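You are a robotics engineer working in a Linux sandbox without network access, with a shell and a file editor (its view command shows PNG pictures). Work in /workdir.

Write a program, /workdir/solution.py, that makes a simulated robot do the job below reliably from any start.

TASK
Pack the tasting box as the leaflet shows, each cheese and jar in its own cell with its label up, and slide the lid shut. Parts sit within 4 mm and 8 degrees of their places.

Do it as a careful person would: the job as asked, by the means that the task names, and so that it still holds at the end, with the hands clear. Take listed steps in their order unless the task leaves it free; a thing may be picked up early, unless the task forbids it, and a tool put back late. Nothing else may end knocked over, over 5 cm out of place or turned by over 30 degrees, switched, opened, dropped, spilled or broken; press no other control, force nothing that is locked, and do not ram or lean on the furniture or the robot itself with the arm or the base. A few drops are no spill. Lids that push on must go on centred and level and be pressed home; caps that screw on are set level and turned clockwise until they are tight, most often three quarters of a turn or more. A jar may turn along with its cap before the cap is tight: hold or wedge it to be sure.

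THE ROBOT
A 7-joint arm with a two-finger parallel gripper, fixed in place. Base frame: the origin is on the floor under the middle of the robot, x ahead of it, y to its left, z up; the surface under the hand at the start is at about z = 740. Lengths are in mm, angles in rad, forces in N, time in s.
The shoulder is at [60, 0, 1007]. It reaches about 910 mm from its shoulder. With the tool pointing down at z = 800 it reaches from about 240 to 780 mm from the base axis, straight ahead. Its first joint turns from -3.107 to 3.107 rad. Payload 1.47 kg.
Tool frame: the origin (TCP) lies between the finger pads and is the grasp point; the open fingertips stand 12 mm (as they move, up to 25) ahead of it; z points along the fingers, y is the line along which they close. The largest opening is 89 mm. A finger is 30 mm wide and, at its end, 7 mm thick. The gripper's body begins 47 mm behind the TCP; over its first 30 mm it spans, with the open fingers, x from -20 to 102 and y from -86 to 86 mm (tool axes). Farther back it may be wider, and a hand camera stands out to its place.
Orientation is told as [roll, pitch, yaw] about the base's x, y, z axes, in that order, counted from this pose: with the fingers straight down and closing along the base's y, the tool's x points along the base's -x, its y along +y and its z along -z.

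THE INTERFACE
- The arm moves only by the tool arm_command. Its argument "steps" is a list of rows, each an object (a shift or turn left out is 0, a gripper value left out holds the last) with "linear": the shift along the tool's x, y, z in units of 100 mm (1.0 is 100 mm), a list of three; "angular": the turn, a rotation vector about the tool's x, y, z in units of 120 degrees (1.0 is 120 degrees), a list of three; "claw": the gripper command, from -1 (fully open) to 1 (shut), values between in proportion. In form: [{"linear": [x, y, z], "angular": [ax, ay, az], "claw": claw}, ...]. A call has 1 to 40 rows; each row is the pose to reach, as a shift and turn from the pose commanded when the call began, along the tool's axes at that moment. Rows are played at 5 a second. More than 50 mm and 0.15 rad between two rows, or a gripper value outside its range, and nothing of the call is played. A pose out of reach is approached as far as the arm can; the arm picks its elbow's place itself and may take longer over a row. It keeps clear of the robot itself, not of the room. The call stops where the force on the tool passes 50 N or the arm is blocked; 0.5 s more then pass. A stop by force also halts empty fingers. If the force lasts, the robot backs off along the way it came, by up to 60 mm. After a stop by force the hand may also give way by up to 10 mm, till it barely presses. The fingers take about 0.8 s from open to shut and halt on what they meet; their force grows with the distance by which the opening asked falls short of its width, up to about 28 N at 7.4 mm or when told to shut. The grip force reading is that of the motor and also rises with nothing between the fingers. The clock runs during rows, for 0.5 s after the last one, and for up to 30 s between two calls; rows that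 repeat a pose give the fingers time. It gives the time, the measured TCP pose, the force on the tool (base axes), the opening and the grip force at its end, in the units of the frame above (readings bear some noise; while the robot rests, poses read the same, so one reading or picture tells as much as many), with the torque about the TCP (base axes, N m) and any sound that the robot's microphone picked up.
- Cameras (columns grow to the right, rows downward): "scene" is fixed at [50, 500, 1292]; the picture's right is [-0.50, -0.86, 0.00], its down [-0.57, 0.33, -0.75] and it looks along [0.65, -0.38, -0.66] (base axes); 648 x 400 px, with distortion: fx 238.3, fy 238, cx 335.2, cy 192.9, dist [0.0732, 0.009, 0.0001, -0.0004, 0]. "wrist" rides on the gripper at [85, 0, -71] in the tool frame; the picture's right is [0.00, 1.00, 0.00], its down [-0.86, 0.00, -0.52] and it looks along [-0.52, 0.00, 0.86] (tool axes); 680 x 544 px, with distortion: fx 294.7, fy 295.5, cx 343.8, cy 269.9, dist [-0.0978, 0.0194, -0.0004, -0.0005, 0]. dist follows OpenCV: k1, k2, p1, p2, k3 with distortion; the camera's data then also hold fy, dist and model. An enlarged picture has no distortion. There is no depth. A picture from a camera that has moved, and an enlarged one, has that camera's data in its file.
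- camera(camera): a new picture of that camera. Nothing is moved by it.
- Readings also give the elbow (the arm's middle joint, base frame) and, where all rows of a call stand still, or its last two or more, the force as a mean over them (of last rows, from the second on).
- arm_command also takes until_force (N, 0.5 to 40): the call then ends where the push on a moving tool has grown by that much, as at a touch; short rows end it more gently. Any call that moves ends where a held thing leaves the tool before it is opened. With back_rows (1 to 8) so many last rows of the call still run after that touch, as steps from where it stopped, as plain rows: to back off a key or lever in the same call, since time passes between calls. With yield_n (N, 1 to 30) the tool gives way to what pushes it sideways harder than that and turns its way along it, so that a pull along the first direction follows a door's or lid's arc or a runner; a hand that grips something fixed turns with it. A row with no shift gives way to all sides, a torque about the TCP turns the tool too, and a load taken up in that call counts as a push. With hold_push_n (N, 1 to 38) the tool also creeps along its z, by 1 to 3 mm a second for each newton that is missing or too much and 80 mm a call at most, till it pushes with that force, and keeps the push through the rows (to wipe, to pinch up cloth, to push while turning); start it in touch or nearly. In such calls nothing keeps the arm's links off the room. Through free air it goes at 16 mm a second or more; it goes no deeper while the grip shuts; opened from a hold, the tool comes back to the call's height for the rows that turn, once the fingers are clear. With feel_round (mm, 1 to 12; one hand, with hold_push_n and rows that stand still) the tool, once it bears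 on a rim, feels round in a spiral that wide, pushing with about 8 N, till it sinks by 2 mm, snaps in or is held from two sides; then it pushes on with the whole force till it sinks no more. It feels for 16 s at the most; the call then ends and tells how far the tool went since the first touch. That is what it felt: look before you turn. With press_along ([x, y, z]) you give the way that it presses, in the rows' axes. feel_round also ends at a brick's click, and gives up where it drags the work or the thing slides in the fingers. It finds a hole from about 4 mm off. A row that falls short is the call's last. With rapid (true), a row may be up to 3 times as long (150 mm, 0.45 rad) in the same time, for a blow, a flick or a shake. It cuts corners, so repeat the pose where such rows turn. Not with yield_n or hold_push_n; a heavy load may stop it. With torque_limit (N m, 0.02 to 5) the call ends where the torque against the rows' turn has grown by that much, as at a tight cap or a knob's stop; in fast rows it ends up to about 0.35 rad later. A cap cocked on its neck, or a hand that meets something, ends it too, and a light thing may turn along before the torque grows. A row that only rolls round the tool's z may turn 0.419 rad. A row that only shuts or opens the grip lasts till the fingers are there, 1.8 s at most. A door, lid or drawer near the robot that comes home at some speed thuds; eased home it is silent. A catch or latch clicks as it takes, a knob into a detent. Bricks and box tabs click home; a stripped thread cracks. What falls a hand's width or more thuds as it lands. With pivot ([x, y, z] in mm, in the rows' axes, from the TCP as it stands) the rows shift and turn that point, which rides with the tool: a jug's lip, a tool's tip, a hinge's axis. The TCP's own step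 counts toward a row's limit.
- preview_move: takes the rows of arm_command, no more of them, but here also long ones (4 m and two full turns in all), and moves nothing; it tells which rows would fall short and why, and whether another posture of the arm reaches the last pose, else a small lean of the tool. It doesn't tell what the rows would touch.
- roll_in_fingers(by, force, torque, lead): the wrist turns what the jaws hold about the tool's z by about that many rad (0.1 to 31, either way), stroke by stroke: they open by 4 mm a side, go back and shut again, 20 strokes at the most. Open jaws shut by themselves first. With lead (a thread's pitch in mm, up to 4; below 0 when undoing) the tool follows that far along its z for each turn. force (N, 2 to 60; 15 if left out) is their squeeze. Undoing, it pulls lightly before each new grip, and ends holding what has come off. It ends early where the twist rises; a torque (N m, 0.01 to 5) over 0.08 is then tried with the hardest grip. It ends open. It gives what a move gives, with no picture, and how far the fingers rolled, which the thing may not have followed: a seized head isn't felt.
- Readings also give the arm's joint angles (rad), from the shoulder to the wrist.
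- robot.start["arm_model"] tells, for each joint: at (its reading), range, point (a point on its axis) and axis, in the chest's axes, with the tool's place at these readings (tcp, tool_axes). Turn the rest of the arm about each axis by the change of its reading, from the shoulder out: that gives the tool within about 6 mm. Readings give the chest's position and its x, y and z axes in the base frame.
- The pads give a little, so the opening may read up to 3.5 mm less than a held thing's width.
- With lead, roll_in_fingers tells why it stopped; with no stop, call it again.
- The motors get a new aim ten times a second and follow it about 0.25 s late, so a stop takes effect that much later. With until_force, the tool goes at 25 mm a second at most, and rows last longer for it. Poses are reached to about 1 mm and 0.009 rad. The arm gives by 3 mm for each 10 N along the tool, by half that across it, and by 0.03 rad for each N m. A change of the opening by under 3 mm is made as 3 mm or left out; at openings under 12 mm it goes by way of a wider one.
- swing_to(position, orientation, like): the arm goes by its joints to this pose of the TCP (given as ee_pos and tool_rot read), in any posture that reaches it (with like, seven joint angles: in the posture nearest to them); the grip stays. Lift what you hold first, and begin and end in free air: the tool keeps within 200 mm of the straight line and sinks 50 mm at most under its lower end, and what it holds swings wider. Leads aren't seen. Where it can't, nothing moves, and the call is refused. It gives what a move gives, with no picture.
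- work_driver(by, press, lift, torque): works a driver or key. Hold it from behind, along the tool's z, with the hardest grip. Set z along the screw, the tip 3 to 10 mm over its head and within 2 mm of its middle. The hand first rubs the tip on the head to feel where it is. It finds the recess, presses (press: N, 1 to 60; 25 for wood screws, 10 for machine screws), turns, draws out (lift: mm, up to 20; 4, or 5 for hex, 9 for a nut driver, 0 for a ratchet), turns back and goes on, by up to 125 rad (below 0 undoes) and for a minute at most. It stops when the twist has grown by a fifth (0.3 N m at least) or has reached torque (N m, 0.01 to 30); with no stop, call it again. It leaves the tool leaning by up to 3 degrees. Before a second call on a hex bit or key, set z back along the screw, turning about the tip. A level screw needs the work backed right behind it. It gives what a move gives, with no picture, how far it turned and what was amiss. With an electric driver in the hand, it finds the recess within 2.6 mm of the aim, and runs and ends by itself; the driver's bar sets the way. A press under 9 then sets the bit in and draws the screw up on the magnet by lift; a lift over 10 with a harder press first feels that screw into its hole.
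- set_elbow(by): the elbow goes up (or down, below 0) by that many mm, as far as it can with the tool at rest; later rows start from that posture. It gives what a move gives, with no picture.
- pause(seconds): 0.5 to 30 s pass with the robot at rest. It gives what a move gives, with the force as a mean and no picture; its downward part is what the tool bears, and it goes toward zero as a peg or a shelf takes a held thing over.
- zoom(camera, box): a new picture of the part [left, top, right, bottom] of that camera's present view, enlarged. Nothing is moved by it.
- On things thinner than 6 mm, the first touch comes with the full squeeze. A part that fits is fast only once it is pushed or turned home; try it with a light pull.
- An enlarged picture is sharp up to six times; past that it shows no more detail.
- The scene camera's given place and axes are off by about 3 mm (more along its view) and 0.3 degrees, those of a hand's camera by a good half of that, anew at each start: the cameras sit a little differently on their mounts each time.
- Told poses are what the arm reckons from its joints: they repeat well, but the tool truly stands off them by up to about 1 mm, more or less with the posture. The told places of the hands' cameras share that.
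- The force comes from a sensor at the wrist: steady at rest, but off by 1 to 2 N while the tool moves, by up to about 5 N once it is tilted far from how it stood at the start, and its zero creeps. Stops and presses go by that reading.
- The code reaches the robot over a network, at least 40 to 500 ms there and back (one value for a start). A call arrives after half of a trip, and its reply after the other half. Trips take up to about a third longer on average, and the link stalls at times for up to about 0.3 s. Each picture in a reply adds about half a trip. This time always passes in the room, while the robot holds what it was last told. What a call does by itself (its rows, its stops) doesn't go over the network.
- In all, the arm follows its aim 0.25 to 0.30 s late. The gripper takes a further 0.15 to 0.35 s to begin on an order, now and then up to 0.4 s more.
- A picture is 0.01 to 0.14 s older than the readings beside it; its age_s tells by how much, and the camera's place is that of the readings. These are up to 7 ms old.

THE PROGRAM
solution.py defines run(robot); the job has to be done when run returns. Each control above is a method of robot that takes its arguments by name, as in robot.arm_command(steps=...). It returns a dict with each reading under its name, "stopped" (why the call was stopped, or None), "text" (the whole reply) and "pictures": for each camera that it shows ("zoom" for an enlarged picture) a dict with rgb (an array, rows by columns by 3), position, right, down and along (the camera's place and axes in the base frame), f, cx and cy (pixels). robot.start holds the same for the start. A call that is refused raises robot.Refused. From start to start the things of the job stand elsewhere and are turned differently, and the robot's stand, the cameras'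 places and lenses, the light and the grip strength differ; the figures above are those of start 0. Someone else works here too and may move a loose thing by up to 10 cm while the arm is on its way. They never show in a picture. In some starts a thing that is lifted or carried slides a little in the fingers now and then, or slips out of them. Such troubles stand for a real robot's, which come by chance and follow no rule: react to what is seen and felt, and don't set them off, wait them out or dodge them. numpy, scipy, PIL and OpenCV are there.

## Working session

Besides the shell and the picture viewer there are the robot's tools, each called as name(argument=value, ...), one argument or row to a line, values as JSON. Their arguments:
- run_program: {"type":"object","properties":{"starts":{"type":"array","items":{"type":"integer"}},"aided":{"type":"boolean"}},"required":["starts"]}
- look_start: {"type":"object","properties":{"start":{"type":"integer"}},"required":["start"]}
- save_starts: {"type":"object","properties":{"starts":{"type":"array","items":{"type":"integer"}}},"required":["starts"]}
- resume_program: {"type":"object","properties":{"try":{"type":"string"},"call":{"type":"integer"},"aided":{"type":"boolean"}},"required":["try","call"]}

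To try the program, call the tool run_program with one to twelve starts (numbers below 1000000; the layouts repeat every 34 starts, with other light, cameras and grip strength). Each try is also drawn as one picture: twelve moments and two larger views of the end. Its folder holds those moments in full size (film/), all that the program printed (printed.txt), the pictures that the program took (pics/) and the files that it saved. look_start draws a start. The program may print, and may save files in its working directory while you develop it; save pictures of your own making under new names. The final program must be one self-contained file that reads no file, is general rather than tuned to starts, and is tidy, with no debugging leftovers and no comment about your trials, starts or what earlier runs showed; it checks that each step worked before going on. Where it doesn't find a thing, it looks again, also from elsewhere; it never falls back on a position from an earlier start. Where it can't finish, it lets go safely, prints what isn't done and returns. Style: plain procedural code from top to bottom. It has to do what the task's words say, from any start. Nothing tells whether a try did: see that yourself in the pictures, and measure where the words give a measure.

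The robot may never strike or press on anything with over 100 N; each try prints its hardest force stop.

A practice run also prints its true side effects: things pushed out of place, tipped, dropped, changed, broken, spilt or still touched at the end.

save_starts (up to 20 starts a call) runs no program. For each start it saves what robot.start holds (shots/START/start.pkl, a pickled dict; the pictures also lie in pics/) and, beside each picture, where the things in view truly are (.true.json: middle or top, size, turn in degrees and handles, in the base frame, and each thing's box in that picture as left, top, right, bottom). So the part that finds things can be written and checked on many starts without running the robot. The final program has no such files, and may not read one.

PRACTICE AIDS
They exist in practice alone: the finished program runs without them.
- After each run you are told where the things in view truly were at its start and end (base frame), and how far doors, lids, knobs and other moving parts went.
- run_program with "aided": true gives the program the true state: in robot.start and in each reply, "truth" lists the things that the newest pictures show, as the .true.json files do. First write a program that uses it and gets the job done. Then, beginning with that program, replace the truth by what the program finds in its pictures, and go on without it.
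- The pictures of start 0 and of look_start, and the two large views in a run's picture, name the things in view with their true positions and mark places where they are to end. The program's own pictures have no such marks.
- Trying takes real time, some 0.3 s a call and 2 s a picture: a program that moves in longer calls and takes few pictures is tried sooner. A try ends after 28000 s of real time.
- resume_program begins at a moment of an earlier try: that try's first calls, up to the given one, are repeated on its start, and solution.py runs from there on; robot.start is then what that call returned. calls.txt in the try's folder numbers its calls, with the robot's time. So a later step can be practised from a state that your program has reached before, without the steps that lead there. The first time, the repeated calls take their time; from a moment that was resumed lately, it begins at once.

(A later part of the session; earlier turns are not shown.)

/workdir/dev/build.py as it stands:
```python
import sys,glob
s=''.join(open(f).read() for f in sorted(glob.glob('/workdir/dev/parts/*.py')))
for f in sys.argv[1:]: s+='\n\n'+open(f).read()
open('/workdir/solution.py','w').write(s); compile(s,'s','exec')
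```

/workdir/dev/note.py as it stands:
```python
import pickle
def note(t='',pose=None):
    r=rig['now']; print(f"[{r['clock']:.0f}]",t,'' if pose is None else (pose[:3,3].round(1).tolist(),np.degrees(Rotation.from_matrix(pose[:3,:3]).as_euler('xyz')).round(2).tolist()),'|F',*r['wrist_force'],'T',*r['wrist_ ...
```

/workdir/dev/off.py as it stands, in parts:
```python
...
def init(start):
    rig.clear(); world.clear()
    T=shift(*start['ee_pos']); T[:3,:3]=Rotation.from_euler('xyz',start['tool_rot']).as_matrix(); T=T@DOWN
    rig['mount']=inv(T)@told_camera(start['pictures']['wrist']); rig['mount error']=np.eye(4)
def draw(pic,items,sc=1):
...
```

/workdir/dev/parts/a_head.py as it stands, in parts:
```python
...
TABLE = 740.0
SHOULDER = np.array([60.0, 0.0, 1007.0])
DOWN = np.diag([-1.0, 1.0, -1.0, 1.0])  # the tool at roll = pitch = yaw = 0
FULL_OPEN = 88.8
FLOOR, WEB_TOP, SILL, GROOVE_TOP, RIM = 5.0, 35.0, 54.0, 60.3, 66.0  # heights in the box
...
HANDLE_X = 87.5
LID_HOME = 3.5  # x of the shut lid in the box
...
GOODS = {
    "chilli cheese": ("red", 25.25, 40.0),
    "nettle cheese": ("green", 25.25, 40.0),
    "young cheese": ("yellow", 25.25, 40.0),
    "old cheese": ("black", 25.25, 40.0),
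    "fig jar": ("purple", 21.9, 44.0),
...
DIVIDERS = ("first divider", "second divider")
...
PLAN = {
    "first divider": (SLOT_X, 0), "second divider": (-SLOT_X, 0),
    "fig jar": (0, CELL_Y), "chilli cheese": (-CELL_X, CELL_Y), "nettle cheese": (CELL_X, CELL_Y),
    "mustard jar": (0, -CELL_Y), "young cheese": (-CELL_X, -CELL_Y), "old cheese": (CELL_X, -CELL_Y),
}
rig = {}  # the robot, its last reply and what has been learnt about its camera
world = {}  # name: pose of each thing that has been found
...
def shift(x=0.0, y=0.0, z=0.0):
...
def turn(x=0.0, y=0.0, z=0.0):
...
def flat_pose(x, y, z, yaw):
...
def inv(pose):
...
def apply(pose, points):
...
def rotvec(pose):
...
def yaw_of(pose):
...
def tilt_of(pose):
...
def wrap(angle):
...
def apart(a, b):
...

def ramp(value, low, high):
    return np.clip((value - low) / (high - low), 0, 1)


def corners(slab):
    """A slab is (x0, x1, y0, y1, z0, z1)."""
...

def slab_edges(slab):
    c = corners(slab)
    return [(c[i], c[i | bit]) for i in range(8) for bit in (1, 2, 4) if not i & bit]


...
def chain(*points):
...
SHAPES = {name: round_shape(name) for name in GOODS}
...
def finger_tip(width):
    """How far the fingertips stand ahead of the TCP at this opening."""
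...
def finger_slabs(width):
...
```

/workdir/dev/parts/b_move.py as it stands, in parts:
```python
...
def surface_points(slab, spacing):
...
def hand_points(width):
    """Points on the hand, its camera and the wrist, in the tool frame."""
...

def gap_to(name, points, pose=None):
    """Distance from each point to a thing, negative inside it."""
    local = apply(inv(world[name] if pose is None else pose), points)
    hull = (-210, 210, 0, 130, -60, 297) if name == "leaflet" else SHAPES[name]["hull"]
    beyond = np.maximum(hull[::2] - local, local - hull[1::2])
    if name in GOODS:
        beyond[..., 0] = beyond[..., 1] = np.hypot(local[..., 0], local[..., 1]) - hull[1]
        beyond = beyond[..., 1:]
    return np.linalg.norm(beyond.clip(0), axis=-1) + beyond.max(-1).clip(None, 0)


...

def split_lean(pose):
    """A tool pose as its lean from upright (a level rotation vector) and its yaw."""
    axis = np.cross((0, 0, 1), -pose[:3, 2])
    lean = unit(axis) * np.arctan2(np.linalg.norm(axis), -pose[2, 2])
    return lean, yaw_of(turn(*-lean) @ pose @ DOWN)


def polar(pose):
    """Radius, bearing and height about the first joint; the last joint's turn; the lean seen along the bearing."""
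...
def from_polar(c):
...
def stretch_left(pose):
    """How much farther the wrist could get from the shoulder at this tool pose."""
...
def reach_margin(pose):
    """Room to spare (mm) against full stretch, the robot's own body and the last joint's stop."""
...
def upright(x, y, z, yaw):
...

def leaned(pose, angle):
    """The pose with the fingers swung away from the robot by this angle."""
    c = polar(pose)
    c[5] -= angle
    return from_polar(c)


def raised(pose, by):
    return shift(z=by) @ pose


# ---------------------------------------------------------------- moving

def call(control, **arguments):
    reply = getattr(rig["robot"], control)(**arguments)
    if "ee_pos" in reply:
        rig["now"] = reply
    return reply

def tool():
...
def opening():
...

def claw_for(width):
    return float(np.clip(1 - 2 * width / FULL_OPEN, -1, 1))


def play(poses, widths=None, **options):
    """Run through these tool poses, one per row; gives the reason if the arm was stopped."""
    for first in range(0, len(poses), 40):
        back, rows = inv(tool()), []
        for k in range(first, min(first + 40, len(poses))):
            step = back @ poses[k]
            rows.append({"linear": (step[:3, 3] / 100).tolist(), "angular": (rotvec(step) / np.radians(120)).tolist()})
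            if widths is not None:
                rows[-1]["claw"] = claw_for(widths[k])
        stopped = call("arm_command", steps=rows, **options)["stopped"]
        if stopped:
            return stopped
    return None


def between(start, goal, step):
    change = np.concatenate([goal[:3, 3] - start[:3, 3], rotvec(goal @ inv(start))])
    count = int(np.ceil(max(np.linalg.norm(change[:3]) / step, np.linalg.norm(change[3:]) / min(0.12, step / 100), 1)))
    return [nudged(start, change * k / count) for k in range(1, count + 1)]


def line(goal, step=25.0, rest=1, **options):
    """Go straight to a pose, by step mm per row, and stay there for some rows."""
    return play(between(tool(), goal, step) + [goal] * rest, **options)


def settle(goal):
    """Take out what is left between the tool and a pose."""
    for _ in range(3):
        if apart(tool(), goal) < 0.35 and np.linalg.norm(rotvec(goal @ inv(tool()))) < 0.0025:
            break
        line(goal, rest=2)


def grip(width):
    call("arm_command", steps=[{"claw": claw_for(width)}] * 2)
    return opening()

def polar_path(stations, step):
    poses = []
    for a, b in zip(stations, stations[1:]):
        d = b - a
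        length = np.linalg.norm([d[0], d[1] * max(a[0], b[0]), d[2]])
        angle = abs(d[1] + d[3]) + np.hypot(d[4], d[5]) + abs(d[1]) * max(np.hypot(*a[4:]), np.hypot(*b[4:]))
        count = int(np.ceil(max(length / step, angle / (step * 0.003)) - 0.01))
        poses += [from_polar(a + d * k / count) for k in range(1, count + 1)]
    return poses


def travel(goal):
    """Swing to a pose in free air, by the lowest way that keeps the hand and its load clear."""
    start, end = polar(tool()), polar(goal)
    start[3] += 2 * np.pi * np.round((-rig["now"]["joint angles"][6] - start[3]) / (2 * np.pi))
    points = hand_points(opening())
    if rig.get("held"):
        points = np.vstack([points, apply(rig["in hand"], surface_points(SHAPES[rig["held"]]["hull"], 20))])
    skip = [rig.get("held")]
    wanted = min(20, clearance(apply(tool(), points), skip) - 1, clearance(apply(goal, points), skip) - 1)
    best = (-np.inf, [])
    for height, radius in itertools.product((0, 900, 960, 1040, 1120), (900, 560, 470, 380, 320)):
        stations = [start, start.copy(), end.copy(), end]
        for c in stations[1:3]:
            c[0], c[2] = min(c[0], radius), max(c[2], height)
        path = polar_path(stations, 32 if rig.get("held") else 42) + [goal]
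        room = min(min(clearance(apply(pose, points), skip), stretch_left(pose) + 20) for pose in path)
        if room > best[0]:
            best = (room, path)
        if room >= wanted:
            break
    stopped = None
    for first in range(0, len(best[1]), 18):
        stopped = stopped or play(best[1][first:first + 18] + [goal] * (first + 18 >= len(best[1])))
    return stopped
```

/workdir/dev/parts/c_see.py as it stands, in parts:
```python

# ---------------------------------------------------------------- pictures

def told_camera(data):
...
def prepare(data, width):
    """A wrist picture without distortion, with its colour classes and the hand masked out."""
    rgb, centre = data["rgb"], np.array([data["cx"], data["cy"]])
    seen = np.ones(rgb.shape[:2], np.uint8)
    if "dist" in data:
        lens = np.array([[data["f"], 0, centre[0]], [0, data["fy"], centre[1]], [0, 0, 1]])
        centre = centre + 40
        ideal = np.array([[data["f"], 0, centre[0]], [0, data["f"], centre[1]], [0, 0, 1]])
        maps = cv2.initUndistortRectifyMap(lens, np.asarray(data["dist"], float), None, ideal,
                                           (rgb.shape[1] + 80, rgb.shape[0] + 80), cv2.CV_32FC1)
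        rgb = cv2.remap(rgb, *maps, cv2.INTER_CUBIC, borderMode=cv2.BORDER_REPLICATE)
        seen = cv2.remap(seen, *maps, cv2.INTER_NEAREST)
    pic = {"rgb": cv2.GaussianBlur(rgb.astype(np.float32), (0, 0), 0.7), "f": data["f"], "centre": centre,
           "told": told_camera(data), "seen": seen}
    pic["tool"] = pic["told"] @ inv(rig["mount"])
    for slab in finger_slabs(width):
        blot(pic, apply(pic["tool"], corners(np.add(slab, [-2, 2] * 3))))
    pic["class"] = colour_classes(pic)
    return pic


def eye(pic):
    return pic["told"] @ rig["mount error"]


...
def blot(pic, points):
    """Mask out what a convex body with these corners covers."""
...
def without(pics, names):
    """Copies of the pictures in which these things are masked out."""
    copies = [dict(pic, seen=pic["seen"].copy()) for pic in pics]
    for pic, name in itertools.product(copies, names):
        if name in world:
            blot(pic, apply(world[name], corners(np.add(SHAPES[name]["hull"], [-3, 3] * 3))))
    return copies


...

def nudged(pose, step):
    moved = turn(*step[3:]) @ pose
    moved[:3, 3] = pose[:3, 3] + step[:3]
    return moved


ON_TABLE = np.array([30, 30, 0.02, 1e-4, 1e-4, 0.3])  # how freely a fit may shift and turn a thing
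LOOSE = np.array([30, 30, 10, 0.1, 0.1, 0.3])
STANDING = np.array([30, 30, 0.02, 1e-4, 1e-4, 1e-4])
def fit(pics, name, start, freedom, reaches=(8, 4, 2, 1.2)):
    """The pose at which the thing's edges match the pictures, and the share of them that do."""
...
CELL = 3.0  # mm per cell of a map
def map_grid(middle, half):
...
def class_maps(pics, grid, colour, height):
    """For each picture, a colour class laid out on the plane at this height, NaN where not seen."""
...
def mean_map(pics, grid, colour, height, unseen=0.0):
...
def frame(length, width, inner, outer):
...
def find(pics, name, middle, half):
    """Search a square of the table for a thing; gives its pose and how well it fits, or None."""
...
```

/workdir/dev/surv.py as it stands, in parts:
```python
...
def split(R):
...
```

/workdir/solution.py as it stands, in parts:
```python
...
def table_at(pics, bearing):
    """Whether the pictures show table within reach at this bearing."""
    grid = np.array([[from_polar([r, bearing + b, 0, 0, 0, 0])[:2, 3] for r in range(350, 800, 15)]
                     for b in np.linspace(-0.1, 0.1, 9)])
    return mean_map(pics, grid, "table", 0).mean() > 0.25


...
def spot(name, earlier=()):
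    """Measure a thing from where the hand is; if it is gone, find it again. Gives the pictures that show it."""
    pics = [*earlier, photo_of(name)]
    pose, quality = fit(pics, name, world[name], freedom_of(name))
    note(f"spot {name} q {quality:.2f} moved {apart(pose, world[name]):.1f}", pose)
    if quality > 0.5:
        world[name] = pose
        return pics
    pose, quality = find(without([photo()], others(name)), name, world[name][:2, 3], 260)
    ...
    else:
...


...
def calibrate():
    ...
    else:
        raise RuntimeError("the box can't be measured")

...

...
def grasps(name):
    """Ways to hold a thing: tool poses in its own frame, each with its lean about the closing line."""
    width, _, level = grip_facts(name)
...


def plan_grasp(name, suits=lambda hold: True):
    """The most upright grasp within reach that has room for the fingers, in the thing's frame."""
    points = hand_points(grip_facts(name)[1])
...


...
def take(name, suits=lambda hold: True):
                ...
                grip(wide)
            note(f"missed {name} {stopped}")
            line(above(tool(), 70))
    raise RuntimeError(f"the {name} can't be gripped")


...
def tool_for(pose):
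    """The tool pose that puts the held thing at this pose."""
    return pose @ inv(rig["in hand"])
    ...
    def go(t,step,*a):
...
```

View /workdir/dev/m.png

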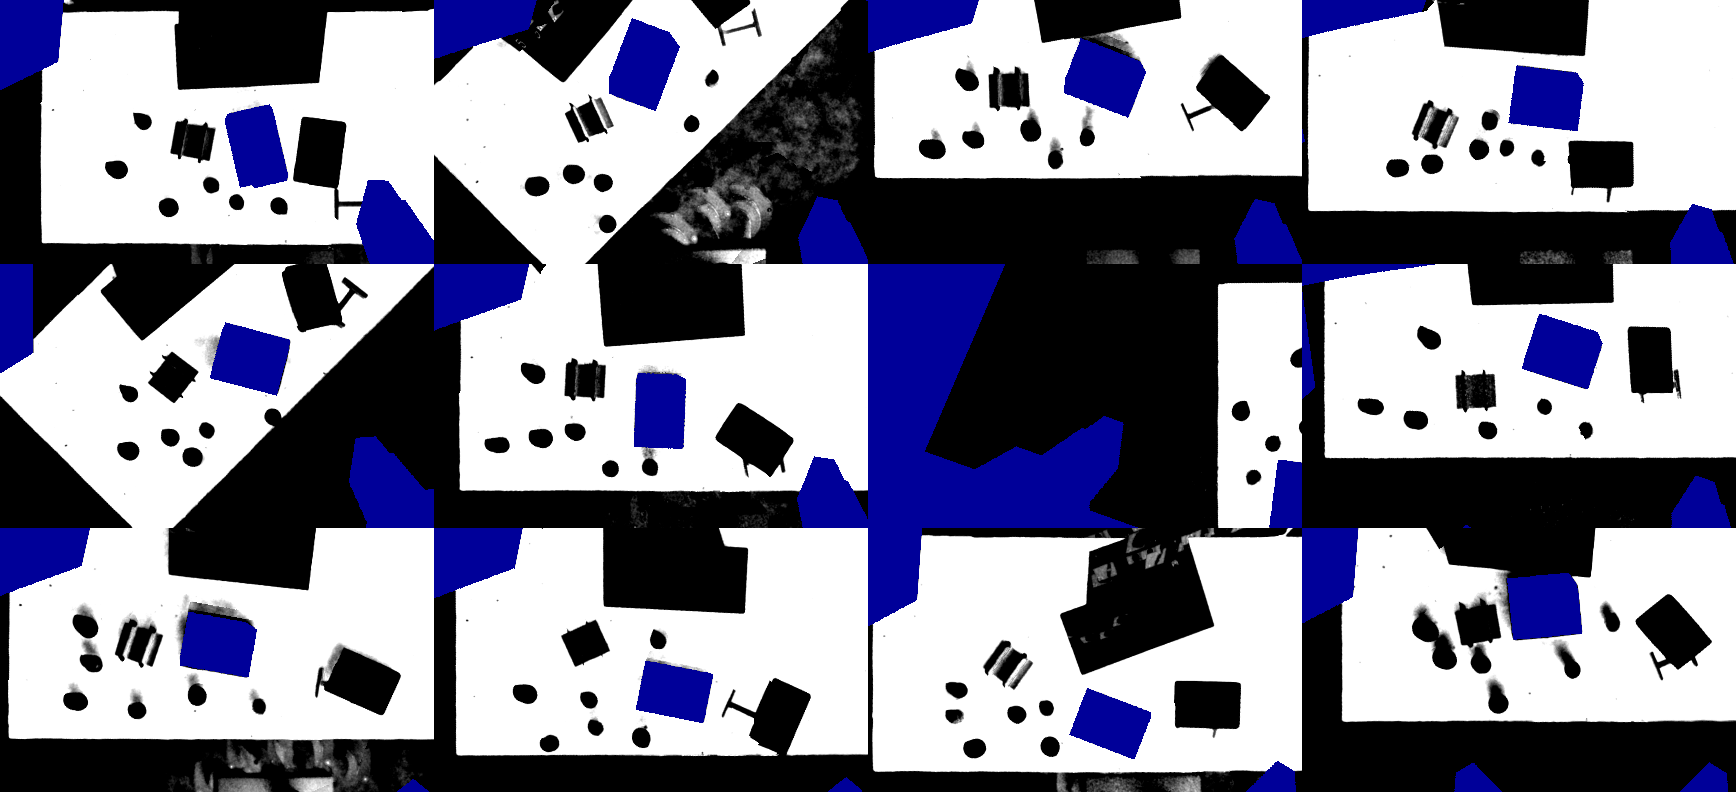

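```bash
cd /workdir; python3 - <<'E'
p='/workdir/dev/parts/b_move.py'; s=open(p).read()
a=s.index('def gap_to'); b=s.index('def split_lean')
s=s[:a]+'''def gap_to_slab(slab, points):
    beyond = np.maximum(slab[::2] - points, points - slab[1::2])
    return np.linalg.norm(beyond.clip(0), axis=-1) + beyond.max(-1).clip(None, 0)


def gap_to(name, points, hollow=False):
    """Distance from each point to a thing, negative inside it. The box counts as solid unless told otherwise."""
    local, hull = apply(inv(world[name]), points), SHAPES[name]["hull"]
    if name in GOODS:
        return gap_to_slab(hull[2:], np.stack([np.hypot(local[..., 0], local[..., 1]), local[..., 2]], axis=-1))
    if name == "leaflet":
        return gap_to_slab((-210, 210, 0, 130, -60, 297), local)
    return np.min([gap_to_slab(slab, local) for slab in (SHAPES[name]["slabs"] if hollow else [hull])], axis=0)


def clearance(points, skip=(), hollow=False):
    """The least distance from these points to the robot's foot and the things found so far."""
    foot = np.hypot(*(points[..., :2] - SHOULDER[:2]).T).min() - 90
    return min([foot] + [gap_to(name, points, hollow).min() for name in world if name not in skip])


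'''+s[b:]
a=s.index('def leaned'); b=s.index('def raised')
s=s[:a]+s[b:]
s=s.replace('''    return shift(z=by) @ pose
''','''    return shift(z=by) @ pose


def above(pose, height):
    """A tool pose this much higher, drawn in towards the robot if it is out of reach."""
    c = polar(raised(pose, height))
    while stretch_left(from_polar(c)) < 14 and c[0] > 300:
        c[0] -= 5
    return from_polar(c)
''')
a=s.index('def claw_for'); b=s.index('def polar_path')
s=s[:a]+'''def claw_for(width):
    return float(np.clip(1 - 2 * width / FULL_OPEN, -1, 1))


def play(poses, width=None, **options):
    """Run through these tool poses, one per row; gives the reason if the arm was stopped.

    Rows count from the last aim rather than from the measured pose, which would make the hand hunt.
    """
    while poses:
        rows = []
        for pose in poses[:40]:
            step = inv(rig["aim"]) @ pose
            if np.linalg.norm(rotvec(step)) > 2.5:
                break
            rows.append({"linear": (step[:3, 3] / 100).tolist(), "angular": (rotvec(step) / np.radians(120)).tolist()})
            if width is not None:
                rows[-1]["claw"] = claw_for(width)
        stopped = call("arm_command", steps=rows, **options)["stopped"]
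        rig["aim"], poses = poses[len(rows) - 1], poses[len(rows):]
        if not stopped and (apart(tool(), rig["aim"]) > 15 or angle_between(tool(), rig["aim"]) > 0.06):
            stopped = "fell short"
        if stopped:
            note("stop " + stopped)
            rig["aim"] = tool()
            return stopped
    return None


def between(start, goal, step):
    change = np.concatenate([goal[:3, 3] - start[:3, 3], rotvec(goal @ inv(start))])
    count = int(np.ceil(max(np.linalg.norm(change[:3]) / step, np.linalg.norm(change[3:]) / min(0.12, step / 100), 1)))
    return [nudged(start, change * k / count) for k in range(1, count + 1)]


def route(goals, step, rest=1, **options):
    """Go straight from pose to pose, by step mm per row, and stay at the last for some rows."""
    poses = [pose for a, b in chain(rig["aim"], *goals) for pose in between(a, b, step)]
    return play(poses + [goals[-1]] * rest, **options)


def line(goal, step=25.0, rest=1, **options):
    return route([goal], step, rest, **options)


def settle(goal):
    """Go to a pose and take out what is left between the tool and it."""
    if apart(rig["aim"], goal) > 2 or angle_between(rig["aim"], goal) > 0.01:
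        line(goal, 15)
    for _ in range(3):
        askew = angle_between(tool(), goal) > 0.006
        if apart(tool(), goal) < 0.45 and not askew:
            break
        rig["aim"] = tool() if askew else shift(*(tool() - rig["aim"])[:3, 3]) @ rig["aim"]
        line(goal)


def grip(width):
    call("arm_command", steps=[{"claw": claw_for(width)}] * 2)


'''+s[b:]
a=s.index('def travel')
s=s[:a]+'''def travel(goal):
    """Swing to a pose in free air, by the lowest way that keeps the hand and its load clear, and come to rest."""
    start, end = polar(tool()), polar(goal)
    start[3] += 2 * np.pi * np.round((-rig["now"]["joint angles"][6] - start[3]) / (2 * np.pi))
    points, held = hand_points(opening()), rig["held"]
    if held:
        points = np.vstack([points, apply(rig["in hand"], surface_points(SHAPES[held]["hull"], 20))])
    wanted = min(14, clearance(apply(tool(), points), [held]) - 1, clearance(apply(goal, points), [held]) - 1)
    best = (-np.inf, [])
    for height, radius in itertools.product((0, 870, 910, 960, 1040, 1120), (900, 560, 470, 380, 320)):
        stations = [start, start.copy(), end.copy(), end]
        for c in stations[1:3]:
            c[0], c[2] = min(c[0], radius), max(c[2], height)
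        path = polar_path(stations, 24 if held else 42) + [goal]
        room = min(min(clearance(apply(pose, points), [held]), stretch_left(pose) + 20) for pose in path)
        if room > best[0]:
            best = (room, path)
        if room >= wanted:
            break
    rig["aim"] = tool()
    return play(best[1] + [goal] * 2)
'''
open(p,'w').write(s)

p='/workdir/dev/parts/a_head.py'; s=open(p).read()
s=s.replace('''def ramp(''','''def angle_between(a, b):
    return np.linalg.norm(rotvec(a @ inv(b)))


def nudged(pose, step):
    """The pose shifted and turned about its own origin, along the base's axes."""
    moved = turn(*step[3:]) @ pose
    moved[:3, 3] = pose[:3, 3] + step[:3]
    return moved


def ramp(''',1)
s=s.replace('''def slab_edges(''','''def grown(slab, by):
    return np.add(slab, [-by, by] * 3)


def slab_edges(''',1)
open(p,'w').write(s)
p='/workdir/dev/parts/c_see.py'; s=open(p).read()
a=s.index('def nudged'); b=s.index('ON_TABLE =')
s=s[:a]+s[b:]
s=s.replace("corners(np.add(slab, [-2, 2] * 3))","corners(grown(slab, 2))")
s=s.replace('''            blot(pic, apply(world[name], corners(np.add(SHAPES[name]["hull"], [-3, 3] * 3))))''','''            pose = pic["tool"] @ rig["in hand"] if name == rig["held"] else world[name]
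            blot(pic, apply(pose, corners(grown(SHAPES[name]["hull"], 3))))''')
open(p,'w').write(s)
E
sed -i "s/rig\['mount error'\]=np.eye(4)/rig['mount error']=np.eye(4); rig.update(held=None,packed=[])/" dev/off.py
cat > dev/parts/d_look.py <<'E'


# ---------------------------------------------------------------- looking

def photo():
    return prepare(call("camera", camera="wrist")["pictures"]["wrist"], opening())


def photo_of(name):
    """A wrist picture, enlarged to take in a thing and a margin round it."""
    lens = rig["lens"]
    local = apply(inv(tool() @ rig["mount"]) @ world[name], corners(grown(SHAPES[name]["hull"], 12)))
    ideal = (local[:, :2] / np.maximum(local[:, 2:], 10)).clip(-1.4, 1.4)
    bent = ideal * (1 + lens["dist"][0] * np.sum(ideal ** 2, axis=1, keepdims=True))
    pixels, size = bent * lens["f"] + (lens["cx"], lens["cy"]), np.array(lens["rgb"].shape[1::-1])
    half = max(np.max(np.ptp(pixels, axis=0) / size) * 0.5 + 0.02, 0.1) * size
    if half[0] > 0.42 * size[0]:
        return photo()
    middle = np.clip((pixels.min(0) + pixels.max(0)) / 2, half, size - half)
    box = [int(round(v)) for v in (*(middle - half), *(middle + half))]
    return prepare(call("zoom", camera="wrist", box=box)["pictures"]["zoom"], opening())


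def survey_view(bearing, radius):
    travel(from_polar([radius, bearing, 1200, 0, 0, -0.49]))
    return without([photo()], [rig["held"]])[0]


def table_at(pics, bearing):
    """Whether the pictures show table within reach at this bearing."""
    grid = np.array([[from_polar([r, bearing + b, 0, 0, 0, 0])[:2, 3] for r in range(350, 800, 15)]
                     for b in np.linspace(-0.1, 0.1, 9)])
    return mean_map(pics, grid, "table", 0, 0.3).mean() > 0.25


def survey(attempt=0):
    """Pictures from high above, over all of the table that the arm can reach; each attempt looks from elsewhere."""
    first, radius = polar(tool())[1] + 0.27 * attempt, 370 + 40 * attempt
    pics = [survey_view(first, radius)]
    for way in 1, -1:
        bearing = first + 0.55 * way
        while abs(bearing) < 2.6 and table_at(pics, bearing + 0.05 * way):
            pics.append(survey_view(bearing, radius))
            bearing += 0.55 * way
    return pics


def table_middle(pics):
    grid = map_grid(SHOULDER, 900)[::8, ::8]
    table = grid[mean_map(pics, grid, "table", 0) > 0.5]
    if len(table) == 0:
        raise RuntimeError("no table is in sight")
    return table.mean(0)


def look_round(needed):
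    """Find anew whatever lies about on the table, until the needed things are among it. Gives the pictures."""
    for attempt in range(3):
        pics, found = survey(attempt), []
        for name in "box", "leaflet", "lid", *PLAN:
            if name in rig["packed"] or name == rig["held"]:
                continue
            pose, quality = find(without(pics, found), name, table_middle(pics), 750)
            if name == "box" and name in world:
                pose, quality = max((pose, quality - 0.1), fit(without(pics, rig["packed"]), name, world[name], ON_TABLE),
                                    key=lambda result: result[1])
            note(f"found {name} {quality:.2f}", pose) if quality < 0.45 else 0
            if quality > 0.27:
                found.append(name)
                put(name, pose)
        missing = [name for name in needed if name not in found]
        if not missing:
            return pics
    raise RuntimeError("not to be seen: " + ", ".join(missing))


def put(name, pose):
    """Note where a thing is; what has been packed goes along with the box."""
    if name == "box":
        for part in rig["packed"]:
            world[part] = pose @ inv(world["box"]) @ world[part]
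    world[name] = pose


def freedom_of(name):
    if name in GOODS:
        return STANDING
    return LOOSE if name == "lid" else ON_TABLE


def spot(name, pics):
    """Measure a thing in these pictures; gives whether they show it about where it was."""
    hidden = [*rig["packed"], rig["held"]] if name == "box" else []
    pose, quality = fit(without(pics, hidden), name, world[name], freedom_of(name))
    note(f"spot {name} q {quality:.2f} moved {apart(pose, world[name]):.1f}", pose) if quality < 0.6 or apart(pose, world[name]) > 2.5 else 0
    if quality > 0.45:
        put(name, pose)
    return quality > 0.45


def find_again(name):
    """Look for a thing that isn't where it was: nearby first, then all over the table."""
    travel(above(tool(), max(TABLE + 290 - tool()[2, 3], 0)))
    beside = [other for other in world if other != name and other not in rig["packed"]]
    pose, quality = find(without([photo()], beside), name, world[name][:2, 3], 300)
    note(f"find again {name} q {quality:.2f}", pose)
    if quality > 0.5:
        put(name, pose)
    else:
        look_round([name])


def views_of_box(height):
    """Upright poses above the box that the arm can take, the last joint's turn rising."""
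    radius, bearing = polar(world["box"] @ DOWN)[:2]
    poses = [from_polar([np.clip(radius, 280, 620), bearing, TABLE + height, twist, 0, 0])
             for twist in np.linspace(-2.4, 2.4, 13)]
    return [pose for pose in poses if clearance(apply(pose, hand_points(FULL_OPEN))) > 25] or views_of_box(height + 40)


def view_box():
    """Measure the box from above, finding it again if need be. Gives the picture."""
    for _ in range(5):
        travel(min(views_of_box(215), key=lambda pose: angle_between(pose, tool())))
        before, pic = world["box"], photo_of("box")
        if not spot("box", [pic]):
            find_again("box")
        elif apart(before, world["box"]) < 8:
            return pic
    raise RuntimeError("the box can't be measured")


def check_open_end(pic):
    """Turn the box's frame round if the picture shows its low end at the other side."""
    ways = [fit([pic], "box", world["box"] @ turn(z=flip), LOOSE, (4, 2, 1.2))[1] for flip in (0, np.pi)]
    note(f"ends {ways[0]:.2f} {ways[1]:.2f}") if ways[0] < ways[1] + 0.08 else 0
    if ways[1] > ways[0]:
        world["box"] = world["box"] @ turn(z=np.pi)


def sight_box_all_round():
    """The box's corners as the camera sees them from four sides; None if the box moved meanwhile."""
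    check_open_end(view_box())
    poses, sightings = views_of_box(250), []
    for k in np.unique(np.linspace(0, len(poses) - 1, 4).round().astype(int)):
        travel(poses[k])
        before, pic = world["box"], photo_of("box")
        if not spot("box", [pic]) or apart(before, world["box"]) > 7:
            return None
        free, _ = fit([pic], "box", world["box"], LOOSE, (4, 2, 1.2))
        sightings.append((pic["told"], apply(inv(eye(pic)) @ free, corners(SHAPES["box"]["hull"]))))
    return sightings


def calibrate():
    """Learn how the wrist camera really sits on its mount."""
    sightings = sight_box_all_round() or sight_box_all_round() or sight_box_all_round()
    if not sightings:
        raise RuntimeError("the box can't be measured from all sides")

    def errors(x):
        mount, box = nudged(np.eye(4), x[:6]), nudged(world["box"], x[6:])
        target = apply(box, corners(SHAPES["box"]["hull"]))
        misses = [(apply(told @ mount, seen) - target).ravel() for told, seen in sightings]
        return np.concatenate([*misses, x / [1.5, 1.5, 1.5, 0.002, 0.002, 0.002, 9, 9, 0.2, 0.002, 0.002, 0.1]])

    world["box"][2, 3] = TABLE
    result = least_squares(errors, np.zeros(12), x_scale=[1, 1, 1, 0.01, 0.01, 0.01] * 2)
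    note(f"calibrated {result.x[:3].round(1).tolist()} rms {np.std(result.fun[:-12]):.2f} n {len(sightings)}")
    rig["mount error"] = nudged(np.eye(4), result.x[:6])
    world["box"] = nudged(world["box"], result.x[6:] * (1, 1, 0, 0, 0, 1))


def room_map(pics):
    """A grid over the table and each cell's distance from all that is neither bare table nor the box."""
    grid = map_grid(world["box"][:2, 3], 660)
    points = np.dstack([grid, np.full(grid.shape[:2], TABLE + 10)])
    maps, from_box = class_maps(without(pics, ["box"]), grid, "table", 0), gap_to("box", points)
    bare = np.nan_to_num(maps).max(0) > 0.3
    bare |= ~np.isfinite(maps).any(0) & (from_box < 80)
    bare = cv2.morphologyEx(cv2.medianBlur(bare.astype(np.uint8), 3), cv2.MORPH_OPEN, np.ones((7, 7), np.uint8))
    for name in world:
        if name not in ("box", rig["held"], *rig["packed"]):
            bare[gap_to(name, points) < 2] = 0
    bare[from_box < 8] = 1
    return grid, cv2.distanceTransform(np.pad(bare, 1), cv2.DIST_L2, 5)[1:-1, 1:-1] * CELL


def room_at(room, points):
    grid, distances = room
    cells = ((points[..., :2] - grid[0, 0]) / CELL).round().astype(int).clip(0, len(grid) - 1)
    return distances[cells[..., 1], cells[..., 0]]
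E
cat > dev/parts/e_take.py <<'E'


# ---------------------------------------------------------------- taking hold and letting go

def grip_facts(name):
    """The width of the part that is gripped and the height on the thing that the fingertips reach down to."""
    if name in GOODS:
        return 2 * GOODS[name][1], 33.0 if "jar" in name else 26.0
    return {"box": (8.0, 50.5), "lid": (16.0, 6.5)}.get(name, (4.0, 16.0))


def grasps(name):
    """Ways to hold a thing: tool poses in its own frame, each with its lean about the closing line."""
    width, level = grip_facts(name)
    if name in GOODS:
        seats = [inv(turn(*rotvec(world[name]))) @ turn(z=yaw_of(world["box"]) + yaw)
                 for yaw in np.arange(0, 2 * np.pi, np.pi / 12)]
    elif name == "lid":
        seats = [shift(HANDLE_X) @ turn(z=yaw) for yaw in (np.pi / 2, -np.pi / 2)]
    elif name == "box":
        walls = [shift(x, y) for x in (0, -60, 60) for y in (66, -66)] + [flat_pose(-96, 0, 0, np.pi / 2)]
        seats = [wall @ turn(z=yaw) for wall in walls for yaw in (0, np.pi)]
    else:
        seats = [turn(z=yaw) @ shift(x) for yaw in (np.pi / 2, -np.pi / 2) for x in (22, -22)]
    for lean in np.arange(0, 0.9, 0.1):
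        tip = level + 16 * np.sin(lean) * {"box": 1, "lid": 1}.get(name, -0.3 if name in GOODS else 0.6)
        for seat in seats:
            yield lean, seat @ shift(z=tip) @ turn(y=lean) @ DOWN @ shift(z=-finger_tip(width))


def in_box(name):
    return name != "box" and gap_to("box", apply(world[name], [(0, 0, 10)]))[0] < 0


def approach_opening(name):
    return grip_facts(name)[0] + (7 if in_box(name) else 16)


def plan_grasp(name, suits=lambda hold: True):
    """The most upright grasp within reach that has room for the fingers, in the thing's frame."""
    points = hand_points(approach_opening(name))
    best = (-np.inf, None)
    for lean, hold in grasps(name):
        pose = world[name] @ hold
        if 3 * 12 - 100 * lean < best[0] or min(reach_margin(pose), reach_margin(raised(pose, 60))) < 0:
            continue
        room = min(clearance(apply(raised(pose, lift), points), [name], True) for lift in (0, 12, 25, 50, 110))
        score = 3 * min(room, 12) - 100 * lean - 60 * (not suits(hold)) - 2 * abs(polar(pose)[3])
        if room > -0.5 and score > best[0]:
            best = (score, hold)
    return best[1]


def reach_down(name, hold):
    """Look at a thing and come down round it with open fingers; gives whether it is between them."""
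    planned, pics, wide = world[name], [], approach_opening(name)
    if opening() < 80:
        grip(FULL_OPEN)
    for height in {"box": (140,), "lid": (170, 70)}.get(name, (100,)):
        travel(above(world[name] @ hold, height))
        pics.append(photo_of(name))
        if not spot(name, pics):
            find_again(name)
            return False
        if apart(planned, world[name]) > 15 or angle_between(planned, world[name]) > 0.3:
            return False
    planned, goal = world[name], world[name] @ hold
    near = raised(goal, 46 if in_box(name) else 28)
    line(near, 20, 3, width=wide)
    settle(near)
    if not line(goal, 5, until_force=5):
        pose, quality = fit(without([photo()], rig["packed"] if name == "box" else []), name, planned, freedom_of(name), (6, 3, 1.5))
        note(f"between {name} q {quality:.2f}", inv(planned) @ pose) if quality < 0.6 or apart(pose, planned) > 1.5 else 0
        if quality > 0.35 and apart(pose, planned) < 4:
            return True
    note(f"missed {name}")
    route([raised(tool(), 30), above(tool(), 80)], 15)
    return False


def take(name, plan=plan_grasp):
    """Grip a thing where it is; tries again if it has moved or the grip misses."""
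    width = grip_facts(name)[0]
    for _ in range(8):
        hold = plan(name)
        if hold is None:
            raise RuntimeError(f"there is no way to grip the {name}")
        note(f"take {name} {polar(world[name] @ hold).round(2).tolist()}")
        if not reach_down(name, hold):
            continue
        grip(0 if width < 20 else width - 8)
        if abs(opening() - width + 0.5) < (3.5 if name in GOODS else 1.8):
            centred = shift(y=-apply(inv(tool()) @ world[name], hold[:3, 3])[1] * (name != "box"))
            rig.update({"held": name, "in hand": centred @ inv(tool()) @ world[name], "aim": tool()})
            return
        note("bad grip")
        grip(approach_opening(name))
        route([raised(tool(), 30), above(tool(), 80)], 15)
    raise RuntimeError(f"the {name} can't be gripped")


def lift(by):
    """Raise what has been gripped; gives whether it is still held."""
    route([raised(rig["aim"], 4), raised(rig["aim"], 10), raised(rig["aim"], 30), above(rig["aim"], by)], 14, 0)
    return still_held()


def still_held():
    """Whether the fingers still hold their thing; if not, it is taken to lie below them."""
    name = rig["held"]
    if name and opening() < max(grip_facts(name)[0] - 4.5, 1.8):
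        note(f"LOST {name}", tool() @ rig["in hand"])
        pose = tool() @ rig["in hand"]
        world[name], rig["held"] = flat_pose(pose[0, 3], pose[1, 3], TABLE, yaw_of(pose)), None
    return rig["held"] is not None


def measure_in_hand(pic):
    """See how the held thing sits in the fingers; gives whether it shows there."""
    name = rig["held"]
    freedom = {"cheese": (9, 9, 6, 0.05, 0.05, 1e-4), "jar": (9, 9, 6, 0.003, 0.003, 1e-4),
               "divider": (9, 9, 0.3, 0.003, 0.003, 0.1)}[name.split()[1]]
    pose, quality = fit([pic], name, pic["tool"] @ rig["in hand"], np.array(freedom), (8, 4, 2, 1))
    seen = inv(pic["tool"]) @ pose
    note(f"in hand {name} q {quality:.2f} shift {(seen - rig['in hand'])[:3, 3].round(1)} turn {np.degrees(rotvec(seen @ inv(rig['in hand']))).round(1)}") if quality < 0.6 or apart(seen, rig["in hand"]) > 1.5 else 0
    if quality > 0.4:
        rig["in hand"] = seen
    return quality > 0.4


def tool_for(pose):
    """The tool pose that puts the held thing at this pose."""
    return pose @ inv(rig["in hand"])


def held_pose():
    return tool() @ rig["in hand"]


def let_go(rests_at, rise=70):
    """Open the fingers a little and draw the hand up and away."""
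    name, rig["held"] = rig["held"], None
    put(name, rests_at)
    grip(grip_facts(name)[0] + (7 if name in GOODS else 10))
    clear = raised(rig["aim"], 12) @ shift(z=-18)
    route([raised(rig["aim"], 4), clear, above(clear, rise - 30)], 14, 2)


def set_on_table(pics):
    """Stand the held thing upright on a bare spot of the table that the upright hand reaches."""
    name, room = rig["held"], room_map(pics)
    spots = np.dstack([room[0], np.full(room[0].shape[:2], TABLE)])[::5, ::5].reshape(-1, 3)
    radius = np.hypot(*(spots[:, :2] - SHOULDER[:2]).T)
    needs = np.hypot(*SHAPES[name]["hull"][1:4:2]) + 18
    spots = spots[(np.minimum(room_at(room, spots), gap_to("box", spots)) > needs) & (radius > 320) & (radius < 660)]
    points, yaws = hand_points(opening() + 8), sorted(np.arange(-np.pi, np.pi, 0.26), key=abs)
    facing = split_lean(tool())[1] - polar(tool())[1] - split_lean(inv(rig["in hand"]))[1]
    for x, y, z in sorted(spots, key=lambda p: np.linalg.norm(p - held_pose()[:3, 3]))[:60]:
        for yaw in yaws:
            stand = flat_pose(x, y, z, np.arctan2(y, x - SHOULDER[0]) + facing + yaw)
            goal = tool_for(stand)
            if reach_margin(goal) > 10 and reach_margin(raised(goal, 60)) > 0 and clearance(apply(goal, points), [name]) > 15:
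                travel(raised(goal, 56))
                line(raised(goal, 14), 12, 0)
                line(raised(goal, -2), 3, until_force=3)
                if still_held():
                    note("set down", held_pose())
                    let_go(stand)
                return
    raise RuntimeError(f"there is no room to set down the {name}")
E
cat > dev/parts/f_box.py <<'E'


# ---------------------------------------------------------------- making room round the box

def hand_yaws(name):
    """The two yaws of the tool, in the box's frame, at which the fingers get deepest with this part."""
    across = "cheese" in name and PLAN[name][0] < 0
    return (0, np.pi) if across else (np.pi / 2, -np.pi / 2)


def spare(poses):
    """How much room the hand has to spare at these poses, against its reach and the leaflet."""
    reach = min(reach_margin(pose) for pose in poses)
    if reach < 0:
        return reach
    points = hand_points(60)
    return min(reach, min(gap_to("leaflet", apply(pose, points)).min() for pose in poses) - 6)


def cell_spare(box, name, yaw):
    return spare([box @ upright(*PLAN[name], z, yaw) for z in (60, 140)])


def runway_spare(box, yaw):
    """The same for the way of the lid's handle, from outside to shut."""
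    poses = [box @ upright(x, y, z, yaw) for x, y, z in ((290, 12, 80), (290, 12, 115), (190, 0, 80), (85, 0, 80), (60, 0, 150))]
    lid = apply(box, surface_points((-125, 300, -80, 85, 50, 90), 30))
    return min(spare(poses), gap_to("leaflet", lid).min() + 10)


def box_suits(box, for_lid, margin):
    if for_lid:
        return any(runway_spare(box, yaw) > margin for yaw in (np.pi / 2, -np.pi / 2))
    return all(any(cell_spare(box, name, yaw) > margin for yaw in hand_yaws(name)) for name in reversed(PLAN))


def plan_drag(room, for_lid, margin):
    """The least move over bare table that brings the box to a suitable place: a grasp and the box's poses on the way."""
    start, rim = world["box"], surface_points((-100, 100, -70, 70, 0, 0), 9)
    rim = rim[(np.abs(rim[:, 0]) == 100) | (np.abs(rim[:, 1]) == 70)]
    holds = [hold for lean, hold in grasps("box") if lean == 0 and spare([start @ hold, raised(start @ hold, 40)]) > 0]
    moves = itertools.product(range(-320, 321, 20), range(-320, 321, 20), np.radians(range(-180, 181, 10)))
    for x, y, yaw in sorted(moves, key=lambda move: np.hypot(*move[:2]) + 110 * abs(move[2])):
        goal = nudged(start, (x, y, 0, 0, 0, yaw))
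        if room_at(room, apply(goal, rim)).min() < 12 or not box_suits(goal, for_lid, margin):
            continue
        for corner in (0.5, 0.5), (1, 0), (0, 1):
            shares = np.vstack([np.linspace((0, 0), corner, 30), np.linspace(corner, (1, 1), 30)])
            way = [nudged(start, (a * x, a * y, 0, 0, 0, b * yaw)) for a, b in shares]
            if all(room_at(room, apply(pose, rim)).min() > 4 for pose in way):
                for hold in holds:
                    if spare([pose @ hold for pose in way[::-3]]) > 0:
                        return hold, way[::-3][::-1]
    return None


def make_room(for_lid):
    """Draw the box along the table by a wall, if the arm can't reach its cells or slide its lid where it stands."""
    for _ in range(4):
        if box_suits(world["box"], for_lid, 4):
            return
        pics = look_round(["box"]) + [view_box()]
        room, start = room_map(pics), world["box"]
        plan = plan_drag(room, for_lid, 25) or plan_drag(room, for_lid, 8)
        if plan is None:
            break
        hold, way = plan
        note("drag", inv(start) @ way[-1])
        take("box", lambda name: hold)
        if apart(start, world["box"]) < 8:
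            route([raised(tool_for(pose), 0.7) for pose in way], 8, 2)
        let_go(flat_pose(*held_pose()[:2, 3], TABLE, yaw_of(held_pose())))
        view_box()
    if not box_suits(world["box"], for_lid, 0):
        raise RuntimeError("the box can't be brought to where there is room to work")
E
cat > dev/parts/g_pack.py <<'E'


# ---------------------------------------------------------------- packing

def place_of(name):
    return world["box"] @ shift(*PLAN[name], FLOOR)


def seat_yaw(name):
    """The held part's yaw in the box that leaves the hand the most room."""
    if name in DIVIDERS:
        points = hand_points(14)
        seats = {yaw: tool_for(place_of(name) @ turn(z=yaw)) for yaw in (0, np.pi)}
        return max(seats, key=lambda yaw: min(spare([seats[yaw], raised(seats[yaw], 75)]), 20)
                   + 3 * min(gap_to("box", apply(seats[yaw], points), True).min(), 2) - abs(polar(seats[yaw])[3]))
    yaw = max(hand_yaws(name), key=lambda yaw: min(cell_spare(world["box"], name, yaw), 20)
              - abs(polar(world["box"] @ upright(0, 0, 0, yaw))[3]))
    return yaw - split_lean(inv(rig["in hand"]))[1]


def review():
    """Measure the box and the held part in one picture; gives whether the box is still where it was."""
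    before, pic = world["box"], photo()
    measure_in_hand(pic)
    return spot("box", [pic]) and apart(before, world["box"]) < 5 and angle_between(before, world["box"]) < 0.05


def hover(name):
    """Bring the held part over its place; gives its yaw in the box, or None if it is lost on the way."""
    for _ in range(5):
        yaw = seat_yaw(name)
        travel(tool_for(raised(place_of(name), 78) @ turn(z=yaw)))
        if not still_held():
            return None
        if review():
            return yaw
        view_box()
        if not box_suits(world["box"], False, 0):
            set_on_table(look_round(["box"]))
            make_room(False)
            return None
    raise RuntimeError("the box can't be measured")


def height_in_box():
    return held_pose()[2, 3] - TABLE - FLOOR


def lower_divider(name, yaw, attempt):
    """Askew between the walls, then straight and down into its slot; gives whether it got far enough to let go."""
    seat = place_of(name) @ turn(z=yaw)
    aside = 1.2 * np.array([(0, 0), (1, 1), (-1, -1), (1, -1), (-1, 1)][attempt % 5])
    settle(tool_for(seat @ flat_pose(0, 0, 70, 0.3)))
    if not line(tool_for(seat @ flat_pose(0, 0, 42, 0.3)), 5, 0, until_force=4):
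        line(tool_for(seat @ shift(*aside, 40)), 4)
        settle(tool_for(seat @ shift(*aside, 40)))
        if review():
            line(tool_for(place_of(name) @ turn(z=yaw) @ shift(*aside, -1.5)), 3, until_force=8)
            note("divider down", inv(place_of(name)) @ held_pose())
            return height_in_box() < 22
    return False


def lower_goods(name, yaw):
    """As deep into its cell as the fingers get; gives whether it is there and may be let go."""
    floor = WEB_TOP + 1 if "jar" in name else (SILL if PLAN[name][0] > 0 else RIM) + 1.5
    for first in True, False, False:
        seat = place_of(name) @ turn(z=yaw)
        tips = apply(tool_for(seat), corners(finger_slabs(opening())[0]))[:, 2].min() - TABLE
        height = max(floor - tips, 0.3)
        if first:
            settle(tool_for(raised(seat, 66)))
        if line(tool_for(raised(seat, height)), 5, until_force=4) and height_in_box() > height + 7:
            return False
        if not still_held() or not review():
            return False
        note("goods down", inv(place_of(name)) @ held_pose())
        miss = np.hypot(*(held_pose() - place_of(name))[:2, 3])
        if miss < (2 if "jar" in name else 0.8):
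            return True
        rig["aim"] = shift(*(tool() - rig["aim"])[:3, 3]) @ rig["aim"]
    return miss < 2.5


def press_divider(name, yaw):
    """Press a divider home with the fingertips; gives whether it ends level with the long one."""
    top = world["box"] @ upright(*PLAN[name], WEB_TOP + finger_tip(0), yaw)
    line(raised(top, 45), 15, 3, width=0)
    line(raised(top, -3), 4, until_force=12)
    note("pressed", inv(top) @ tool())
    level = tool()[2, 3] < top[2, 3] + 1.5
    line(raised(top, 75), 15, 2, width=40)
    return level


def deliver(name):
    """Put the held part in its place; gives whether it was let go there."""
    for attempt in range(6):
        yaw = hover(name)
        if yaw is None:
            return False
        if lower_divider(name, yaw, attempt) if name in DIVIDERS else lower_goods(name, yaw):
            proud, hand_yaw = height_in_box() > 1.5, split_lean(inv(world["box"]) @ tool())[1]
            let_go(place_of(name) @ turn(z=yaw), 60 if name in GOODS else 85)
            if name in DIVIDERS and proud:
                press_divider(name, hand_yaw)
            return True
        if not still_held():
            return False
        line(raised(rig["aim"], max(78 - height_in_box(), 0)), 8)
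    raise RuntimeError(f"the {name} doesn't go into its place")


def misplaced_by(name, pic):
    """How far a part sits from its place, as a share of what is allowed; None if it doesn't show there."""
    start = place_of(name) @ turn(z=yaw_of(inv(world["box"]) @ world[name]))
    pose, quality = fit([pic], name, start, freedom_of(name))
    off = inv(place_of(name)) @ pose
    note(f"sits {name} q {quality:.2f}", off)
    if quality < 0.45:
        return None
    world[name] = pose
    askew = abs(wrap(2 * yaw_of(off))) / 2 if name in DIVIDERS else 0
    return max(np.hypot(*off[:2, 3]) / 4, askew / np.radians(8))


def fetch(name):
    """Lift a part, held upright unless it is a divider; gives whether it is in the hand."""
    hold = plan_grasp(name)
    if name in GOODS and hold is not None and np.linalg.norm(split_lean(hold)[0]) > 0.05 and not in_box(name):
        pics = look_round([name])
        take(name)
        if lift(58):
            set_on_table(pics)
    take(name)
    return lift(76 if in_box(name) else 58)


def pack(name):
    """Put one part in its place and see that it sits there."""
    for _ in range(6):
        if not (fetch(name) and deliver(name)):
            continue
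        pic = photo()
        if not spot("box", [pic]):
            pic = view_box()
        error = misplaced_by(name, pic)
        if error is None:
            error = misplaced_by(name, view_box())
        if error is None:
            find_again(name)
        elif error < 0.6 or "cheese" in name:
            rig["packed"].append(name)
            return
    raise RuntimeError(f"the {name} doesn't stay in its place")


def check_packing():
    """Look over all the goods; sets right the jars that have shifted and gives what is still amiss."""
    pic = view_box()
    for name in GOODS:
        error = misplaced_by(name, pic)
        if "jar" in name and error is not None and error > 0.75:
            rig["packed"].remove(name)
            pack(name)
            pic = view_box()
    return [name for name in GOODS if (misplaced_by(name, pic) or 9) > 1]
E
cat > dev/parts/h_lid.py <<'E'


# ---------------------------------------------------------------- the lid

def runway_hold():
    """The upright grasp of the lid with which the hand has the most room to slide it in."""
    holds = [hold for lean, hold in grasps("lid") if lean == 0]
    return max(holds, key=lambda hold: runway_spare(world["box"], split_lean(hold)[1]))


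def rim_pose(hold):
    """Where the lid can lie askew on the box's rim, set down with this grasp and taken up for sliding."""
    for yaw in 0.2, -0.2, 0.7, -0.7, 1.2, -1.2:
        pose = world["box"] @ flat_pose(-25, 0, RIM, yaw)
        hands = [raised(pose @ grasp, up) for grasp in (hold, runway_hold()) for up in (0, 40)]
        if spare(hands) > 0 and gap_to("leaflet", apply(pose, surface_points(SHAPES["lid"]["hull"], 20))).min() > 8:
            return pose
    return None


def lay_on_rim():
    """Lay the held lid on the box, where it lies level and can be gripped true."""
    for _ in range(5):
        pose = rim_pose(inv(rig["in hand"]))
        if pose is None:
            break
        before = world["box"]
        travel(tool_for(raised(pose, 30)))
        if not still_held():
            return
        if spot("box", [photo()]) and apart(before, world["box"]) < 8:
            pose = world["box"] @ inv(before) @ pose
            line(tool_for(raised(pose, 10)), 8, 0)
            line(tool_for(raised(pose, -3)), 2, until_force=3)
            note("laid", inv(pose) @ held_pose())
            if still_held():
                let_go(pose)
            return
        find_again("box")
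    set_on_table(look_round(["box"]))


def on_rim():
    lid = inv(world["box"]) @ world["lid"]
    return np.hypot(*lid[:2, 3]) < 70 and abs(lid[2, 3] - RIM) < 4 and tilt_of(lid) < 0.04


def nose_at(x, y, z, yaw=0.0, pitch=0.0):
    """The tool pose that puts the middle of the lid's front edge here in the box."""
    return tool_for(world["box"] @ flat_pose(x, y, z, yaw) @ turn(y=pitch) @ shift(95.5))


def feel():
    """The push against the lid's nose, and the moment with which the nose is held down."""
    reply = call("pause", seconds=1.0)
    return np.array([np.dot(reply["wrist_force"], world["box"][:3, 0]), -np.dot(reply["wrist_torque"], world["box"][:3, 1])])


def start_lid():
    """Lead the lid's nose into the grooves, one corner ahead of the other; gives whether it is in."""
    dip, askew = -0.006, 0.087
    route([raised(rig["aim"], 9), nose_at(99.5, -7, RIM + 9, askew, dip)], 16, 2)
    settle(rig["aim"])
    note("nose", inv(world["box"]) @ held_pose() @ shift(-95.5))
    free = feel()
    route([nose_at(99.5, -7, SILL + 3, askew, dip)], 4, 0)
    route([nose_at(99.5, -7, SILL - 1, askew, dip), nose_at(99.5, 0, SILL - 1, askew, dip)], 2, 0)
    route([nose_at(96, 0, SILL - 1, askew, dip), nose_at(88, 0, SILL - 1, 0, dip)], 1.2, 0)
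    line(nose_at(76, 0, SILL - 0.5, 0, dip), 3)
    pushed = (feel() - free)[0]
    line(nose_at(76, 0, SILL + 4.5), 2)
    held_down = (feel() - free)[1]
    note(f"entry push {pushed:.2f} held down {held_down:.3f}")
    return still_held() and pushed < 1.0 and held_down > 0.08


def slide_home():
    line(nose_at(70, 0, SILL + 0.5), 3, 0)
    line(nose_at(-84, 0, SILL + 0.5), 8, 0)
    line(nose_at(LID_HOME - 95.5 - 2, 0, SILL + 0.5), 1.5, 2)
    let_go(world["box"] @ shift(LID_HOME, 0, SILL))


def lid_gap():
    """How far the lid stands open; None if it doesn't show in the grooves."""
    pic = view_box()
    pose, quality = fit([pic], "lid", world["box"] @ shift(LID_HOME, 0, SILL), ON_TABLE)
    lid = inv(world["box"]) @ pose
    note(f"lid q {quality:.2f}", lid)
    if quality < 0.3 or abs(lid[1, 3]) > 2.5:
        return None
    world["lid"] = pose
    return lid[0, 3] - LID_HOME


def shut_lid():
    for _ in range(7):
        if not on_rim():
            make_room(True)
            take("lid", lambda name: plan_grasp(name, lambda hold: rim_pose(hold) is not None))
            if lift(70):
                lay_on_rim()
            continue
        pic = photo_of("lid")
        if not spot("box", without([pic], ["lid"])):
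            note("box not seen under lid")
        take("lid", lambda name: runway_hold())
        if not on_rim():
            lay_on_rim()
        elif start_lid():
            slide_home()
            gap = lid_gap()
            if gap is not None and gap < 2:
                return
            raise RuntimeError("lid not shut")
        elif rig["held"]:
            route([nose_at(76, 0, SILL + 0.5), nose_at(118, 0, SILL + 0.5), nose_at(118, 0, RIM + 30)], 6)
            lay_on_rim()
    raise RuntimeError("the lid doesn't go into its grooves")
E
cat > dev/parts/z_run.py <<'E'


# ---------------------------------------------------------------- the job

def begin(robot):
    rig.clear()
    world.clear()
    rig.update(robot=robot, now=robot.start, lens=robot.start["pictures"]["wrist"], held=None, packed=[])
    rig.update({"aim": tool(), "mount": inv(tool()) @ told_camera(rig["lens"]), "mount error": np.eye(4)})
    line(raised(tool(), max(TABLE + 410 - tool()[2, 3], 0)), 40, 0)


def run(robot):
    begin(robot)
    try:
        look_round(["box", "leaflet", "lid", *PLAN])
        calibrate()
        for name in PLAN:
            make_room(False)
            pack(name)
        amiss = check_packing()
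        shut_lid()
        print("done", amiss)
    except (RuntimeError, robot.Refused) as trouble:
        print("FAILED", trouble)
        note("state")
        photo()
E
python3 dev/build.py dev/note.py; python3 -m pyflakes solution.py 2>/dev/null | head
```

```text
(no output)
```

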